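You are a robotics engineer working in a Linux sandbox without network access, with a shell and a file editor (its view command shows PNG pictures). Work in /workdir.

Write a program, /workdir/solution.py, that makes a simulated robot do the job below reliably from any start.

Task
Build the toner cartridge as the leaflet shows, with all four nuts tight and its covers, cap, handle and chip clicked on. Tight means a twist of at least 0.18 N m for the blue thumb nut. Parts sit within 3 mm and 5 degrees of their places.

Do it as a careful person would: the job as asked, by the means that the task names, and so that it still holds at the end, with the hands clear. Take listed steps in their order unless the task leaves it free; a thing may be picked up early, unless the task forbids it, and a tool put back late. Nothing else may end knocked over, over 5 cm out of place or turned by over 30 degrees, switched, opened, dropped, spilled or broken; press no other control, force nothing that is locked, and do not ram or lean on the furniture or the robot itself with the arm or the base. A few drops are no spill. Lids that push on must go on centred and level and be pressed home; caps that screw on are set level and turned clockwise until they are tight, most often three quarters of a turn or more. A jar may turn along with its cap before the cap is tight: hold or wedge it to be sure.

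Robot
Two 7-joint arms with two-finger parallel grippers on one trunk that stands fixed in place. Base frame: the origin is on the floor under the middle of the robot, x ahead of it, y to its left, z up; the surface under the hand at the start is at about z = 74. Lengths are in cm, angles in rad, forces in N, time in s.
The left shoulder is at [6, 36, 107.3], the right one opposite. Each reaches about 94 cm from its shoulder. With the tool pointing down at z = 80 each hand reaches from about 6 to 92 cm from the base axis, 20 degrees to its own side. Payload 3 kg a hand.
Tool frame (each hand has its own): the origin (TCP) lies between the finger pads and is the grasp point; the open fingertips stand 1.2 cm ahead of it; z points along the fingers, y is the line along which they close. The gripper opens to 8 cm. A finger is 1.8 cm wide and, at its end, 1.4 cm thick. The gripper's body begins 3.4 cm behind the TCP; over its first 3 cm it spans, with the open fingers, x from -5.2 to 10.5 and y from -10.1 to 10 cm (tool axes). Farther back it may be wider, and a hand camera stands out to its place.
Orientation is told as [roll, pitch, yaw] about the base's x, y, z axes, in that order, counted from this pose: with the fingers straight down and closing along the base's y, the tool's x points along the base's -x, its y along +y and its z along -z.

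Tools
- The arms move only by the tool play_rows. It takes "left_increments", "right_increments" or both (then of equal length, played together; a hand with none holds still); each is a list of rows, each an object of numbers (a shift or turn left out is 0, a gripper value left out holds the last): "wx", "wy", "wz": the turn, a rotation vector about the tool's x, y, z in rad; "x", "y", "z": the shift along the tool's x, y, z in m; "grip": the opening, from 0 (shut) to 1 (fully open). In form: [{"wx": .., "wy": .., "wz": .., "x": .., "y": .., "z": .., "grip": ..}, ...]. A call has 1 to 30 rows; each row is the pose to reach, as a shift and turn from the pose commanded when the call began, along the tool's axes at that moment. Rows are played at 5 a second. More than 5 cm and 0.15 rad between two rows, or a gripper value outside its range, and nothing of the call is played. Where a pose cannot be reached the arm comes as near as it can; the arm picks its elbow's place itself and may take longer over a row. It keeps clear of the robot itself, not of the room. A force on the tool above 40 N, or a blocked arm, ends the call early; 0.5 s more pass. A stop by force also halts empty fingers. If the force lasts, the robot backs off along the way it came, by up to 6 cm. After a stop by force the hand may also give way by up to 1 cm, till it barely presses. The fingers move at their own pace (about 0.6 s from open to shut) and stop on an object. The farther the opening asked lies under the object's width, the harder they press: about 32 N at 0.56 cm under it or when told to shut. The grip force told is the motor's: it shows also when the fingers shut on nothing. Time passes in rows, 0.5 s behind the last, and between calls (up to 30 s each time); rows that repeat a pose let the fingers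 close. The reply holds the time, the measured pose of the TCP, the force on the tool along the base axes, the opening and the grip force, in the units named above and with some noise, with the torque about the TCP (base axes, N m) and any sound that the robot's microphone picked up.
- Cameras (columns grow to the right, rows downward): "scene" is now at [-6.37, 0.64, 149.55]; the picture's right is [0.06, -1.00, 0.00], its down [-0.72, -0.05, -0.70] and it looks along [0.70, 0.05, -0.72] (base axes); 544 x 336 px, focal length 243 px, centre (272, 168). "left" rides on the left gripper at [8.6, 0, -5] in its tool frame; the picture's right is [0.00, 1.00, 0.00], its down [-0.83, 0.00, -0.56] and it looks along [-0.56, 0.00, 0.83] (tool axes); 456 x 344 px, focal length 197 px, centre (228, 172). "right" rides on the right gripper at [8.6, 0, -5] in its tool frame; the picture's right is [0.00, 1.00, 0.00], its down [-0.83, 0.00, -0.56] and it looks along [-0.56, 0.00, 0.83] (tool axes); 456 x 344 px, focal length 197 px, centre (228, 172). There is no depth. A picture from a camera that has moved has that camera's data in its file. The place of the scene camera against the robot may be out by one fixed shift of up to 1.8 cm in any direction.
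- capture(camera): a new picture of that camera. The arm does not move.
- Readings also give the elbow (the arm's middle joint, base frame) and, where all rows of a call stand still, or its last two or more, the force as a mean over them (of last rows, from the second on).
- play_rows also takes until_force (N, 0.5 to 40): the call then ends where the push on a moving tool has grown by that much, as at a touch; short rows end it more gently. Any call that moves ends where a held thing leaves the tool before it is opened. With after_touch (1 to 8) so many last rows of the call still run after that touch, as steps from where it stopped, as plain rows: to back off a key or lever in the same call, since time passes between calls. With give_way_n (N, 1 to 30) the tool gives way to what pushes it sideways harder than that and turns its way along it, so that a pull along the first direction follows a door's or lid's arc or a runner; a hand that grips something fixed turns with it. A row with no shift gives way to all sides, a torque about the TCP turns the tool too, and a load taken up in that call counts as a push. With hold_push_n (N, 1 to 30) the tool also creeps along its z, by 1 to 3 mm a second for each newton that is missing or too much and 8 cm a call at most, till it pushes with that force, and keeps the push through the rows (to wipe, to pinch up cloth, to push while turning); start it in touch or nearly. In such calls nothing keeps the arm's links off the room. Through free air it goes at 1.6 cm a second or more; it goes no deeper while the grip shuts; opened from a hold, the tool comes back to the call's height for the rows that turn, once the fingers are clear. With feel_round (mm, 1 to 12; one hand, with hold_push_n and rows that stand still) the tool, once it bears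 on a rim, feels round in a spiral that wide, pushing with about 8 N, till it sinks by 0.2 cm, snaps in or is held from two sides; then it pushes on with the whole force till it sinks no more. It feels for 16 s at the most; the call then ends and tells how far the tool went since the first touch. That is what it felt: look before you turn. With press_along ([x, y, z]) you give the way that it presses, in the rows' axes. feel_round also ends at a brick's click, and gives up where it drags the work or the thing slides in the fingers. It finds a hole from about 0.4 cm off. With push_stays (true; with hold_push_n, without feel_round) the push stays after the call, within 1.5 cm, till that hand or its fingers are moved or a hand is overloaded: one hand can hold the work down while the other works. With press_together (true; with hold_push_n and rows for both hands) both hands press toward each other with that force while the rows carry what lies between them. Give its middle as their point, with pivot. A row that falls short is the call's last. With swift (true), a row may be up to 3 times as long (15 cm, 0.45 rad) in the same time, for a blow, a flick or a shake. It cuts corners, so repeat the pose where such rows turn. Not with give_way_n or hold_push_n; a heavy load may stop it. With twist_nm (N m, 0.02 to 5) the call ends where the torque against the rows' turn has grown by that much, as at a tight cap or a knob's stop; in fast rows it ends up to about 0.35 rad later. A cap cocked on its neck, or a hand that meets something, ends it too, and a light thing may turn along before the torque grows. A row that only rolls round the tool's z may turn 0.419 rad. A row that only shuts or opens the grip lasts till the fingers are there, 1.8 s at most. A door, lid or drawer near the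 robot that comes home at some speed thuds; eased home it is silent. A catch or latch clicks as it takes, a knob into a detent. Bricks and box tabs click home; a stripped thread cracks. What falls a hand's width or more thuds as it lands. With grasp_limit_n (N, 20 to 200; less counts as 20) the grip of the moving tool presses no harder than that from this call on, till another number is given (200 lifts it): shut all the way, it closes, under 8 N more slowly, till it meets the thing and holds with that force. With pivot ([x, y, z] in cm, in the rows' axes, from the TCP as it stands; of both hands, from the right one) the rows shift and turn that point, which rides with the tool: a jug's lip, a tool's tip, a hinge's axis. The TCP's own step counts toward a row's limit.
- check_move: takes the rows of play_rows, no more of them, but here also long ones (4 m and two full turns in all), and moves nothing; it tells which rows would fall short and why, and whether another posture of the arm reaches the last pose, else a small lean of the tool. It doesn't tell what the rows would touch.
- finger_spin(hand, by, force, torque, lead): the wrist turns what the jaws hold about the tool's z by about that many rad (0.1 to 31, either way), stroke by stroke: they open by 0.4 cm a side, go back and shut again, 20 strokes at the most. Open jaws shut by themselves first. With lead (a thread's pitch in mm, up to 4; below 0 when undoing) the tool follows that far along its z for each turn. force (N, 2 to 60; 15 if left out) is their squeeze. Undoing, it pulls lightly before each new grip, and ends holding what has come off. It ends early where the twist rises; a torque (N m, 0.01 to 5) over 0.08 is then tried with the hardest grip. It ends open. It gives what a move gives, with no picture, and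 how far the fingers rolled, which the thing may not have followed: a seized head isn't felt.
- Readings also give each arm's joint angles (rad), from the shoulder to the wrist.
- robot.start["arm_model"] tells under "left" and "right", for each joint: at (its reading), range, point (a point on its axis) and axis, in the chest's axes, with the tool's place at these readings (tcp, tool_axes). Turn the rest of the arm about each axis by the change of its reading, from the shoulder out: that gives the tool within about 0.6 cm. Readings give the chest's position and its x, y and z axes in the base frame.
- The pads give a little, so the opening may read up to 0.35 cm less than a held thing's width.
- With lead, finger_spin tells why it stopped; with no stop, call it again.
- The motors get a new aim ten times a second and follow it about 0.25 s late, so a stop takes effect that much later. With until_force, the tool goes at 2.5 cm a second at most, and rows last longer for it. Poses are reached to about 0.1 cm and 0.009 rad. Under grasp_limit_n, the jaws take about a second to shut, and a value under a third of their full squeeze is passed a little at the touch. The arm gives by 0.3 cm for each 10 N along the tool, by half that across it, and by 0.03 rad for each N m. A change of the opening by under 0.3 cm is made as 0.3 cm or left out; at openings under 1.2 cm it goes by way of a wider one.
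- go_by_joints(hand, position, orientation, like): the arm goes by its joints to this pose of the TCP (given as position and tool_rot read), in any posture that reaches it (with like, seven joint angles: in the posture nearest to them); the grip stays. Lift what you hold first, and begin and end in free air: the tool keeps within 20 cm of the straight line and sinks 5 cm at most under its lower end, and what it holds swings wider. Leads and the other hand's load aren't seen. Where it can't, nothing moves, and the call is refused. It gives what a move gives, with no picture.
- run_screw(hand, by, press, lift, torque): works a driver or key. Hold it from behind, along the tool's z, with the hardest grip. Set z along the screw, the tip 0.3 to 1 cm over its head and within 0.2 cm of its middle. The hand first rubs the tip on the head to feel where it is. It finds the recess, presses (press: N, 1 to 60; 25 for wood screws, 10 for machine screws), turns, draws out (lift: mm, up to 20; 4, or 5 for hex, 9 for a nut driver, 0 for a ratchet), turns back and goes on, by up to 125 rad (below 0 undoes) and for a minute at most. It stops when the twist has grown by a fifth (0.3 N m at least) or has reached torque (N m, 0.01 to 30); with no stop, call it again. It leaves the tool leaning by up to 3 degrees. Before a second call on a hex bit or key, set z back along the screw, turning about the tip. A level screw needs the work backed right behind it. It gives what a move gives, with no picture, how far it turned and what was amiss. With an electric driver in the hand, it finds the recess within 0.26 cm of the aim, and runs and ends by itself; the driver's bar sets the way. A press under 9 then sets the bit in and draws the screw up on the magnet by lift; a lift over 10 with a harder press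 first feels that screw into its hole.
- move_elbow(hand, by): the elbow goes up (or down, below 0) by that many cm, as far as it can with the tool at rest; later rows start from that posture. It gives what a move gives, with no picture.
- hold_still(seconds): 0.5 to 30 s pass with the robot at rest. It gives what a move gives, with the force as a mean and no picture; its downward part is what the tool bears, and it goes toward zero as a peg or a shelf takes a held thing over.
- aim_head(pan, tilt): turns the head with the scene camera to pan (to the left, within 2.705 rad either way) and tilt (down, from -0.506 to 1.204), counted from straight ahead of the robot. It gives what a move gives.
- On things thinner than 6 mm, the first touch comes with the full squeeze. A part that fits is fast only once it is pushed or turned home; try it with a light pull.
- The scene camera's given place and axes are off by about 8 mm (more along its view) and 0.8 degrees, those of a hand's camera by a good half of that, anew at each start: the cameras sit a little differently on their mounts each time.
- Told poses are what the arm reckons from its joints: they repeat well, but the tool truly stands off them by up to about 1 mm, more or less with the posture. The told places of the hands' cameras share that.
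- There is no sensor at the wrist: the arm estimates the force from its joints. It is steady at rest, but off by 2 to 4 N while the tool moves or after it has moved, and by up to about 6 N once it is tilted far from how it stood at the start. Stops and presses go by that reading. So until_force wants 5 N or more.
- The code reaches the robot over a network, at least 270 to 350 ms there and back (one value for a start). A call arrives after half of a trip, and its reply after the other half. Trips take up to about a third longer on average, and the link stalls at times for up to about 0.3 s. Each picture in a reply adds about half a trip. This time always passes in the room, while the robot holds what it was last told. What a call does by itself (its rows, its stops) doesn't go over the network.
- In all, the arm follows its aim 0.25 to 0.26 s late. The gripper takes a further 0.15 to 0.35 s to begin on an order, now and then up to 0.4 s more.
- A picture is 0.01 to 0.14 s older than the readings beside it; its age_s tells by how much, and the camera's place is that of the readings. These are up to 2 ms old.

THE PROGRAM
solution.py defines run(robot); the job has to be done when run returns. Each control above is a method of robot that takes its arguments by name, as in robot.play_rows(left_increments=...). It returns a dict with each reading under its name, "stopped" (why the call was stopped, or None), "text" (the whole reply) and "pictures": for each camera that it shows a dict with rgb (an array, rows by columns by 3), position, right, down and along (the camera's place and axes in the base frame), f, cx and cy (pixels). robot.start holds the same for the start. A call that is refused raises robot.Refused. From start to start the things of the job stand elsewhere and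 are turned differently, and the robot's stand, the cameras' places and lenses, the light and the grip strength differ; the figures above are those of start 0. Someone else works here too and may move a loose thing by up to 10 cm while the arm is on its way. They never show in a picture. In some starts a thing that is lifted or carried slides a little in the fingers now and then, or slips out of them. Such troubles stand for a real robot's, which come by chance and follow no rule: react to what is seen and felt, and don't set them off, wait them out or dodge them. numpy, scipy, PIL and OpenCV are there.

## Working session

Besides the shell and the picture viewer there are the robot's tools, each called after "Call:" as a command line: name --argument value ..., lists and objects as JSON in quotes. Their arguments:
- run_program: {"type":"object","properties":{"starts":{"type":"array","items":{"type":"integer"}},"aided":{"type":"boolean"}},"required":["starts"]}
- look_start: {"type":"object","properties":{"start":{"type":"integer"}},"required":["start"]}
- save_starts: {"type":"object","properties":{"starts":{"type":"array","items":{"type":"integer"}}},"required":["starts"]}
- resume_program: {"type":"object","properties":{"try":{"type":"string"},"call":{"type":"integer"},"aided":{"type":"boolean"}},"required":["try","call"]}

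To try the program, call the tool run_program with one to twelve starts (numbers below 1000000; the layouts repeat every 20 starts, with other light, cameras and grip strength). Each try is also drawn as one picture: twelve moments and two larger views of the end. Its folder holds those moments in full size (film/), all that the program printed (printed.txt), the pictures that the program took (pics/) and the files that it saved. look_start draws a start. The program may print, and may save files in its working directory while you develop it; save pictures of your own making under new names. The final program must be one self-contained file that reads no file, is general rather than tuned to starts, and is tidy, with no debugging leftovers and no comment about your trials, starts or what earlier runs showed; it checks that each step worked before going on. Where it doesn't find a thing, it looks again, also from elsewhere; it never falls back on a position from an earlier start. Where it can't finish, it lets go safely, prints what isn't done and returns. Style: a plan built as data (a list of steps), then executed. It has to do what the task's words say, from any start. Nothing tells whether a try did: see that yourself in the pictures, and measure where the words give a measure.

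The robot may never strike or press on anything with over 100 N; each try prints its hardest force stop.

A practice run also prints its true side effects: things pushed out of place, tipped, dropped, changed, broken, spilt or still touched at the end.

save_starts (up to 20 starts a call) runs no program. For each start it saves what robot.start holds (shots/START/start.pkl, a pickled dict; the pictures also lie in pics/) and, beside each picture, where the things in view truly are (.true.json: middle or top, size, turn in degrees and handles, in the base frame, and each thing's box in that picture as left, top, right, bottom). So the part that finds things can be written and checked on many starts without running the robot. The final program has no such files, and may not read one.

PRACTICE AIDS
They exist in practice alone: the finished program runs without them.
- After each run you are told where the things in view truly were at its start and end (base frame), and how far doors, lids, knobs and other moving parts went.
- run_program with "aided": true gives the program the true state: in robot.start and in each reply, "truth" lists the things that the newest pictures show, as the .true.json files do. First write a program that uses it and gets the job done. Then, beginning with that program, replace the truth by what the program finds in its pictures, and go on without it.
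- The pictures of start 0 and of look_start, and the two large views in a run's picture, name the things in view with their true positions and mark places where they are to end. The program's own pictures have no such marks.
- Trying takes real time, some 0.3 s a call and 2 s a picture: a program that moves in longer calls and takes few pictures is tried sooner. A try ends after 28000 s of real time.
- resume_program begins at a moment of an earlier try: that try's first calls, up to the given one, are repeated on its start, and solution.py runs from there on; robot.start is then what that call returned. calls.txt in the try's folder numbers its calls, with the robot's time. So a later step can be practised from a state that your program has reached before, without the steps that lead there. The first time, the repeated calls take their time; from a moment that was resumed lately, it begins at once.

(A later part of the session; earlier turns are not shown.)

Call:
run_program --starts '[61,48,71,54,58,50,52,77]' --aided true

```text
start 61: the program ran to its end; ended at 346 s after 177 calls; force stops 0; side effects: none; picture: runs/028_start61/film.png
truly, at the start (base frame, cm): cartridge housing middle [75.8, -8.7, 76.9], turned -93.0 degrees; toner auger middle [71.2, 35.5, 76.6], turned -1.0 degrees; supply roller middle [71.1, 30.3, 76.6], turned -1.0 degrees; developer roller middle [71.0, 25.1, 76.6], turned -1.0 degrees; imaging drum middle [71.0, 19.7, 76.6], turned -1.0 degrees; charge roller middle [70.9, 14.5, 76.6], turned -1.0 degrees; metering bar middle [68.4, -45.1, 75.8], turned 2.0 degrees; bearing bar middle [60.6, -51.0, 75.9], turned -88.0 degrees; bearing bar middle [76.6, -50.4, 75.9], turned -88.0 degrees; hopper lid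 middle [67.8, -29.9, 76.3], turned 2.0 degrees; drum guard middle [78.9, -37.7, 76.2], turned -4.0 degrees; blue thumb nut middle [53.0, 5.2, 75.0], turned 109.0 degrees; blue thumb nut middle [62.4, -9.3, 75.3], turned -90.0 degrees; blue thumb nut middle [62.4, -3.3, 75.3], turned -90.0 degrees; blue thumb nut middle [60.8, -15.1, 75.3], turned 26.0 degrees; filler cap middle [57.1, -2.5, 75.3], turned -96.0 degrees
truly, at the end (base frame, cm): cartridge housing middle [74.5, -8.6, 76.9], turned -92.0 degrees; toner auger middle [70.1, -8.4, 75.9], turned 88.0 degrees; supply roller middle [74.9, -8.7, 76.0], turned -92.0 degrees; developer roller middle [76.7, -8.7, 76.4], turned 88.0 degrees; imaging drum middle [71.0, 19.7, 76.6], turned -1.0 degrees; charge roller middle [81.1, -8.9, 76.8], turned 88.0 degrees; metering bar middle [68.4, -45.1, 75.8], turned 2.0 degrees; bearing bar middle [60.6, -51.0, 75.9], turned -88.0 degrees; bearing bar middle [76.6, -50.4, 75.9], turned -88.0 degrees; hopper lid middle [67.8, -29.9, 76.3], turned 2.0 degrees; drum guard middle [78.9, -37.7, 76.2], turned -4.0 degrees; blue thumb nut middle [53.0, 5.2, 75.0], turned 109.0 degrees; blue thumb nut middle [62.4, -9.3, 75.3], turned -90.0 degrees; blue thumb nut middle [62.4, -3.3, 75.3], turned -90.0 degrees; blue thumb nut middle [60.8, -15.1, 75.3], turned 26.0 degrees; filler cap middle [57.1, -2.5, 75.3], turned -96.0 degrees
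  the auger slipped out of the fingers
Could not lay in the developer roller: the developer could not be brought to its place.
Could not lay in the developer roller: the developer could not be brought to its place.
END 335.8 ['lay in the developer roller', 'lay in the drum']

start 48: the program ran to its end; ended at 1171 s after 649 calls; force stops 0; side effects: none; picture: runs/028_start48/film.png
truly, at the start (base frame, cm): cartridge housing middle [78.3, 10.0, 76.9], turned -89.0 degrees; toner auger middle [69.9, 50.1, 76.6], turned 0.0 degrees; supply roller middle [69.9, 44.9, 76.6], turned 0.0 degrees; developer roller middle [69.9, 39.7, 76.6], turned 0.0 degrees; imaging drum middle [69.9, 34.3, 76.6], turned 0.0 degrees; charge roller middle [69.9, 29.1, 76.6], turned 0.0 degrees; metering bar middle [70.0, -30.2, 75.8], turned 3.0 degrees; bearing bar middle [62.3, -36.2, 75.9], turned -87.0 degrees; bearing bar middle [78.3, -35.4, 75.9], turned -87.0 degrees; hopper lid middle [69.2, -14.9, 76.3], turned 3.0 degrees; drum guard middle [69.6, -22.8, 76.5], turned 3.0 degrees; blue thumb nut middle [63.0, 6.5, 75.3], turned -106.0 degrees; blue thumb nut middle [60.7, 22.1, 75.3], turned 52.0 degrees; blue thumb nut middle [57.8, 8.5, 75.3], turned 73.0 degrees; blue thumb nut middle [56.8, -5.2, 75.3], turned 4.0 degrees; filler cap middle [61.4, -2.1, 75.3], turned 24.0 degrees
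truly, at the end (base frame, cm): cartridge housing middle [75.7, 10.4, 76.9], turned -93.0 degrees; developer roller middle [78.0, 10.2, 76.4], turned 87.0 degrees; imaging drum middle [80.3, 10.1, 76.2], turned 87.0 degrees; metering bar middle [75.3, 10.4, 77.9], turned -93.0 degrees; bearing bar middle [76.1, -3.0, 78.2], turned -93.0 degrees; bearing bar middle [77.5, 23.7, 78.2], turned -93.0 degrees; hopper lid middle [71.1, 10.6, 78.0], turned -93.0 degrees; drum guard middle [81.7, 10.1, 78.6], turned -93.0 degrees; blue thumb nut middle [74.0, 4.3, 79.5], turned -112.0 degrees; blue thumb nut middle [74.6, 16.7, 79.5], turned 136.0 degrees; blue thumb nut middle [74.8, 23.8, 79.9], turned 115.0 degrees; blue thumb nut middle [73.5, -2.8, 79.9], turned 75.0 degrees; filler cap middle [70.8, 1.8, 78.8], turned 38.0 degrees; carrying handle middle [71.2, 10.6, 79.4], turned 87.0 degrees; counter chip middle [68.2, 20.3, 76.4], turned -92.0 degrees; roller board middle [69.9, 39.7, 75.4], turned -90.0 degrees
END 1165.5 []

start 71: the program ran to its end; ended at 984 s after 553 calls; force stops 0; side effects: none; picture: runs/028_start71/film.png
truly, at the start (base frame, cm): cartridge housing middle [74.7, 13.7, 76.9], turned -88.0 degrees; toner auger middle [63.5, 55.7, 76.6], turned 2.0 degrees; supply roller middle [63.7, 50.5, 76.6], turned 2.0 degrees; developer roller middle [63.9, 45.3, 76.6], turned 2.0 degrees; imaging drum middle [64.1, 39.9, 76.6], turned 2.0 degrees; charge roller middle [64.3, 34.7, 76.6], turned 2.0 degrees; metering bar middle [64.9, -22.5, 75.8], turned 0.0 degrees; bearing bar middle [56.9, -28.1, 75.9], turned -90.0 degrees; bearing bar middle [72.9, -28.1, 75.9], turned -90.0 degrees; hopper lid middle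 [64.9, -7.2, 76.3], turned 0.0 degrees; drum guard middle [64.9, -15.1, 76.5], turned 0.0 degrees; blue thumb nut middle [56.2, 25.1, 75.3], turned 30.0 degrees; blue thumb nut middle [57.4, 10.7, 75.3], turned -90.0 degrees; blue thumb nut middle [57.4, 16.7, 75.3], turned -90.0 degrees; blue thumb nut middle [57.4, 4.7, 75.3], turned -90.0 degrees; filler cap middle [56.5, -1.0, 75.1], turned 84.0 degrees
truly, at the end (base frame, cm): cartridge housing middle [71.2, 13.9, 76.9], turned -89.0 degrees; developer roller middle [73.5, 13.9, 76.4], turned 92.0 degrees; imaging drum middle [75.8, 14.0, 76.2], turned 91.0 degrees; metering bar middle [70.9, 13.9, 77.9], turned -88.0 degrees; bearing bar middle [72.7, 0.6, 78.2], turned -88.0 degrees; bearing bar middle [71.9, 27.3, 78.2], turned -89.0 degrees; hopper lid middle [66.6, 13.8, 78.0], turned -89.0 degrees; drum guard middle [77.2, 14.1, 78.6], turned -89.0 degrees; blue thumb nut middle [69.3, 27.2, 79.9], turned 110.0 degrees; blue thumb nut middle [70.0, 0.6, 79.9], turned -20.0 degrees; blue thumb nut middle [69.7, 20.1, 79.5], turned -4.0 degrees; blue thumb nut middle [70.0, 7.7, 79.5], turned -89.0 degrees; filler cap middle [67.0, 5.0, 78.8], turned 167.0 degrees; carrying handle middle [66.7, 13.8, 79.4], turned -89.0 degrees; counter chip middle [63.0, 23.2, 76.4], turned 91.0 degrees; roller board middle [63.9, 45.3, 75.4], turned -88.0 degrees
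END 978.2 []

start 54: the program ran to its end; ended at 1184 s after 602 calls; force stops 0; side effects: none; picture: runs/028_start54/film.png
truly, at the start (base frame, cm): cartridge housing middle [77.3, -1.7, 76.9], turned -91.0 degrees; toner auger middle [70.5, 41.0, 76.6], turned -1.0 degrees; supply roller middle [70.5, 35.8, 76.6], turned -1.0 degrees; developer roller middle [70.4, 30.6, 76.6], turned -1.0 degrees; imaging drum middle [70.3, 25.2, 76.6], turned -1.0 degrees; charge roller middle [70.3, 20.0, 76.6], turned -1.0 degrees; metering bar middle [68.9, -38.7, 75.8], turned -4.0 degrees; bearing bar middle [60.5, -43.7, 75.9], turned -94.0 degrees; bearing bar middle [76.5, -44.8, 75.9], turned -94.0 degrees; hopper lid middle [70.0, -23.4, 76.3], turned -4.0 degrees; drum guard middle [69.4, -31.3, 76.5], turned -4.0 degrees; blue thumb nut middle [60.5, 13.5, 75.0], turned -157.0 degrees; blue thumb nut middle [55.5, 10.0, 75.3], turned 120.0 degrees; blue thumb nut middle [61.4, 7.0, 75.3], turned -64.0 degrees; blue thumb nut middle [62.4, -10.3, 75.3], turned -90.0 degrees; filler cap middle [59.6, 1.0, 75.3], turned -143.0 degrees
truly, at the end (base frame, cm): cartridge housing middle [74.2, -1.5, 76.9], turned -89.0 degrees; developer roller middle [76.5, -1.4, 76.4], turned 91.0 degrees; imaging drum middle [78.8, -1.3, 76.2], turned 91.0 degrees; metering bar middle [73.9, -1.5, 77.9], turned -89.0 degrees; bearing bar middle [75.5, -14.8, 78.2], turned -89.0 degrees; bearing bar middle [75.1, 11.9, 78.2], turned -89.0 degrees; hopper lid middle [69.6, -1.6, 78.0], turned -89.0 degrees; drum guard middle [80.2, -1.4, 78.6], turned -89.0 degrees; blue thumb nut middle [72.4, 11.8, 79.9], turned 8.0 degrees; blue thumb nut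 middle [72.8, 4.7, 79.5], turned -163.0 degrees; blue thumb nut middle [72.8, -14.8, 79.9], turned 17.0 degrees; blue thumb nut middle [72.9, -7.7, 79.5], turned -109.0 degrees; filler cap middle [69.9, -10.4, 78.8], turned -144.0 degrees; carrying handle middle [69.7, -1.6, 79.4], turned -89.0 degrees; counter chip middle [66.1, 7.9, 76.3], turned 91.0 degrees; cover board middle [69.3, -33.5, 74.7], turned -94.0 degrees
END 1176.9 []

start 58: the program ran to its end; ended at 1095 s after 614 calls; force stops 0; side effects: none; picture: runs/028_start58/film.png
truly, at the start (base frame, cm): cartridge housing middle [74.8, 9.5, 76.9], turned -91.0 degrees; toner auger middle [64.9, 50.1, 76.6], turned 0.0 degrees; supply roller middle [64.9, 44.9, 76.6], turned 0.0 degrees; developer roller middle [64.9, 39.7, 76.6], turned 0.0 degrees; imaging drum middle [64.9, 34.3, 76.6], turned 0.0 degrees; charge roller middle [64.9, 29.1, 76.6], turned 0.0 degrees; metering bar middle [64.3, -30.0, 75.8], turned 1.0 degrees; bearing bar middle [56.4, -35.8, 75.9], turned -89.0 degrees; bearing bar middle [72.4, -35.4, 75.9], turned -89.0 degrees; hopper lid middle [63.9, -14.8, 76.3], turned 1.0 degrees; drum guard middle [64.1, -22.7, 76.5], turned 1.0 degrees; blue thumb nut middle [57.1, 17.5, 75.3], turned -91.0 degrees; blue thumb nut middle [55.9, 10.2, 75.3], turned -30.0 degrees; blue thumb nut middle [49.0, 1.6, 75.3], turned -48.0 degrees; blue thumb nut middle [54.3, 1.7, 75.3], turned 123.0 degrees; filler cap middle [51.6, -5.4, 75.3], turned 110.0 degrees
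truly, at the end (base frame, cm): cartridge housing middle [71.4, 9.7, 76.9], turned -90.0 degrees; developer roller middle [73.6, 9.8, 76.4], turned 90.0 degrees; imaging drum middle [76.0, 9.7, 76.2], turned 90.0 degrees; metering bar middle [71.1, 9.8, 77.9], turned -90.0 degrees; bearing bar middle [72.5, -3.6, 78.2], turned -90.0 degrees; bearing bar middle [72.5, 23.0, 78.2], turned -90.0 degrees; hopper lid middle [66.8, 9.7, 78.0], turned -90.0 degrees; drum guard middle [77.4, 9.7, 78.6], turned -90.0 degrees; blue thumb nut middle [70.0, 15.9, 79.5], turned -7.0 degrees; blue thumb nut middle [69.8, 23.0, 79.9], turned 28.0 degrees; blue thumb nut middle [69.8, -3.6, 79.9], turned -161.0 degrees; filler cap middle [66.9, 0.9, 78.8], turned 108.0 degrees; carrying handle middle [66.9, 9.7, 79.4], turned -90.0 degrees; counter chip middle [63.4, 19.2, 76.4], turned -91.0 degrees; roller board middle [64.9, 39.7, 75.4], turned -90.0 degrees; cover board middle [64.1, -24.8, 74.7], turned -89.0 degrees
Could not click on the chip: the chip could not be brought to its place.
END 1089.6 []

start 50: the program ran to its end; ended at 1320 s after 757 calls; force stops 0; side effects: none; picture: runs/028_start50/film.png
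truly, at the start (base frame, cm): cartridge housing middle [72.0, 2.8, 76.9], turned -87.0 degrees; toner auger middle [64.7, 45.9, 76.6], turned -1.0 degrees; supply roller middle [64.6, 40.7, 76.6], turned -1.0 degrees; developer roller middle [64.5, 35.5, 76.6], turned -1.0 degrees; imaging drum middle [64.4, 30.1, 76.6], turned -1.0 degrees; charge roller middle [64.3, 24.9, 76.6], turned -1.0 degrees; metering bar middle [64.5, -34.4, 75.8], turned -6.0 degrees; bearing bar middle [55.9, -39.1, 75.9], turned -96.0 degrees; bearing bar middle [71.8, -40.9, 75.9], turned -96.0 degrees; hopper lid middle [66.2, -19.3, 76.3], turned -6.0 degrees; drum guard middle [73.0, -27.6, 76.5], turned 169.0 degrees; blue thumb nut middle [54.2, 17.3, 75.3], turned -41.0 degrees; blue thumb nut middle [48.1, 16.5, 74.8], turned 66.0 degrees; blue thumb nut middle [56.1, -3.7, 75.3], turned 50.0 degrees; blue thumb nut middle [51.9, 11.5, 75.3], turned 118.0 degrees; filler cap middle [49.1, -3.3, 75.3], turned -107.0 degrees
truly, at the end (base frame, cm): cartridge housing middle [72.6, 3.1, 76.9], turned -86.0 degrees; developer roller middle [74.9, 3.3, 76.4], turned 94.0 degrees; imaging drum middle [77.2, 3.5, 76.2], turned 94.0 degrees; metering bar middle [72.3, 3.1, 77.9], turned -86.0 degrees; bearing bar middle [74.7, -10.1, 78.2], turned -86.0 degrees; bearing bar middle [72.8, 16.5, 78.2], turned -86.0 degrees; hopper lid middle [68.0, 2.8, 78.0], turned -86.0 degrees; drum guard middle [78.6, 3.5, 78.6], turned -86.0 degrees; blue thumb nut middle [70.8, 9.2, 79.5], turned 30.0 degrees; blue thumb nut middle [70.1, 16.3, 79.9], turned 146.0 degrees; blue thumb nut middle [71.7, -3.2, 79.5], turned 40.0 degrees; blue thumb nut middle [72.0, -10.3, 79.9], turned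 -176.0 degrees; filler cap middle [68.8, -6.0, 78.8], turned -113.0 degrees; carrying handle middle [68.2, 2.8, 79.4], turned -86.0 degrees; counter chip middle [64.0, 12.0, 76.3], turned 94.0 degrees; roller board middle [64.5, 35.5, 75.4], turned -91.0 degrees
  the bar would not go on
  the bar would not go on
  the bar would not go on
Could not click on the chip: the chip could not be brought to its place.
END 1312.7 []

start 52: the program ran to its end; ended at 208 s after 94 calls; force stops 0; side effects: none; picture: runs/028_start52/film.png
truly, at the start (base frame, cm): cartridge housing middle [74.7, 6.0, 76.9], turned -91.0 degrees; toner auger middle [62.8, 46.2, 76.6], turned 1.0 degrees; supply roller middle [63.0, 41.0, 76.6], turned 1.0 degrees; developer roller middle [63.1, 35.8, 76.6], turned 1.0 degrees; imaging drum middle [63.2, 30.4, 76.6], turned 1.0 degrees; charge roller middle [63.3, 25.2, 76.6], turned 1.0 degrees; metering bar middle [63.1, -35.1, 75.8], turned -2.0 degrees; bearing bar middle [54.9, -40.4, 75.9], turned -92.0 degrees; bearing bar middle [70.9, -41.0, 75.9], turned -92.0 degrees; hopper lid middle [63.6, -19.9, 76.3], turned -2.0 degrees; drum guard middle [63.3, -27.7, 76.5], turned -2.0 degrees; blue thumb nut middle [59.7, 3.4, 75.3], turned -162.0 degrees; blue thumb nut middle [48.1, 11.5, 74.8], turned 157.0 degrees; blue thumb nut middle [56.9, 18.7, 75.0], turned 105.0 degrees; blue thumb nut middle [57.4, -5.3, 75.3], turned -90.0 degrees; filler cap middle [48.0, -7.7, 75.1], turned -9.0 degrees
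truly, at the end (base frame, cm): cartridge housing middle [71.4, 6.6, 76.9], turned -91.0 degrees; toner auger middle [66.9, 6.6, 75.9], turned -91.0 degrees; supply roller middle [71.7, 6.7, 76.0], turned 89.0 degrees; developer roller middle [63.1, 35.8, 76.6], turned 1.0 degrees; imaging drum middle [63.2, 30.4, 76.6], turned 1.0 degrees; charge roller middle [63.3, 25.2, 76.6], turned 1.0 degrees; metering bar middle [63.1, -35.1, 75.8], turned -2.0 degrees; bearing bar middle [54.9, -40.4, 75.9], turned -92.0 degrees; bearing bar middle [70.9, -41.0, 75.9], turned -92.0 degrees; hopper lid middle [63.6, -19.9, 76.3], turned -2.0 degrees; drum guard middle [63.3, -27.7, 76.5], turned -2.0 degrees; blue thumb nut middle [59.7, 3.4, 75.3], turned -162.0 degrees; blue thumb nut middle [48.1, 11.5, 74.8], turned 157.0 degrees; blue thumb nut middle [56.9, 18.7, 75.0], turned 105.0 degrees; blue thumb nut middle [57.4, -5.3, 75.3], turned -90.0 degrees; filler cap middle [48.0, -7.7, 75.1], turned -9.0 degrees
Could not lay in the auger: the auger could not be brought to its place.
Could not lay in the auger: the auger could not be brought to its place.
END 193.1 ['lay in the auger', 'lay in the developer roller']

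start 77: the program ran to its end; ended at 992 s after 542 calls; force stops 0; side effects: none; picture: runs/028_start77/film.png
truly, at the start (base frame, cm): cartridge housing middle [71.7, 1.8, 76.9], turned -89.0 degrees; toner auger middle [64.8, 45.8, 76.6], turned -2.0 degrees; supply roller middle [64.6, 40.6, 76.6], turned -2.0 degrees; developer roller middle [64.4, 35.4, 76.6], turned -2.0 degrees; imaging drum middle [64.2, 30.0, 76.6], turned -2.0 degrees; charge roller middle [64.0, 24.8, 76.6], turned -2.0 degrees; metering bar middle [64.6, -34.3, 75.8], turned 0.0 degrees; bearing bar middle [56.6, -39.8, 75.9], turned -90.0 degrees; bearing bar middle [72.6, -39.9, 75.9], turned -90.0 degrees; hopper lid middle [64.7, -19.0, 76.3], turned 0.0 degrees; drum guard middle [64.6, -26.9, 76.5], turned 0.0 degrees; blue thumb nut middle [52.9, 18.6, 75.0], turned 112.0 degrees; blue thumb nut middle [48.0, 13.4, 74.8], turned -163.0 degrees; blue thumb nut middle [57.4, 6.7, 75.3], turned -90.0 degrees; blue thumb nut middle [57.4, -5.3, 75.3], turned -90.0 degrees; filler cap middle [50.8, -1.1, 75.3], turned -118.0 degrees
truly, at the end (base frame, cm): cartridge housing middle [71.3, 1.4, 76.9], turned -90.0 degrees; developer roller middle [73.6, 1.4, 76.4], turned 90.0 degrees; imaging drum middle [75.9, 1.5, 76.2], turned 90.0 degrees; metering bar middle [71.0, 1.5, 77.9], turned -90.0 degrees; bearing bar middle [72.5, -11.9, 78.2], turned -90.0 degrees; bearing bar middle [72.3, 14.7, 78.2], turned -90.0 degrees; hopper lid middle [66.7, 1.4, 78.0], turned -90.0 degrees; drum guard middle [77.3, 1.4, 78.6], turned -90.0 degrees; blue thumb nut middle [69.7, 14.7, 79.9], turned 152.0 degrees; blue thumb nut middle [69.9, 7.6, 79.5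], turned -120.0 degrees; blue thumb nut middle [69.8, -11.9, 79.9], turned -6.0 degrees; blue thumb nut middle [70.0, -4.8, 79.5], turned -95.0 degrees; filler cap middle [66.9, -7.4, 78.8], turned -125.0 degrees; carrying handle middle [66.8, 1.4, 79.4], turned -90.0 degrees; counter chip middle [63.3, 10.9, 76.3], turned -90.0 degrees; roller board middle [64.4, 35.4, 75.4], turned -92.0 degrees
  the drum slipped out of the fingers
END 985.0 []
```

```bash
cd /workdir; ls; ls runs | tail -20; wc -l src/*; cat lg.sh
```

```text
ba.py
build.py
cal203.pkl
dbg.py
dev.py
dims1.py
dims2.py
dims3.py
dims4.py
dims5.py
dims6.py
dry.py
ed.py
ev.py
g.py
lg.sh
lib0.py
m.py
off.py
old
only.sh
pal.py
pics
resume.py
runs
shots
solution.py
src
start0
t1.py
t2.py
t3.py
t4.py
t5.py
t6.py
v
views1.py
x1.py
x2.py
x3.py
x4.py
x5.py
x6.py
xlib.py
021_start46
021_start53
021_start57
022_start46
023_start46
024_start46
025_start46
026_start40
026_start41
026_start45
026_start51
027_start51
028_start48
028_start50
028_start52
028_start54
028_start58
028_start61
028_start71
028_start77
   308 src/10_geometry.py
   142 src/20_shapes.py
   212 src/30_fit.py
   173 src/40_kinds.py
   118 src/45_search.py
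   156 src/50_arms.py
   274 src/60_world.py
   213 src/70_planning.py
    81 src/80_survey.py
   415 src/85_skills.py
    87 src/90_plan.py
  2179 total
#!/bin/bash
# lg.sh run(18_26) from-step to-step [grep -v pattern]
d=$(ls -d /workdir/runs/$(printf %03d ${1%%_*})_start${1##*_}* | head -1)
awk -v a=$2 -v b=$3 '/=====/{s=$4+0} s>=a && s<=b' $d/log.txt | grep -Ev "${4:-zzzz}" | sed -E "s/\{'twist_nm': 0.45\}/TW/; s/\{'until_force': ([0-9]+)\}/UF\1/; s/ \{\} / /; s/^\[([0-9]+) ([0-9]+)\] */\1|\2 /" | sed -E 's/stopped in row ([0-9]+) \((left|right) hand\): /STOP r\1 /; s/the force on the tool changed by as much.*tool got/force/; s/the torque grew.*/torque/; s/, /,/g; s/-0\.0([],])/0\1/g; s/([[,])0\.0([],])/\10\2/g; s/([[,-])0\./\1./g; s/check_hold/hold/; s/ slant0.00//; s/\[0,0,0\]//' | sed -E "s/'press_along': \[[^]]*\]//; s/'hold_push_n': /HP/; s/; the commanded pose is now the measured one//" | grep -v ' TEXT ' | cut -c1-${W:-190}
```

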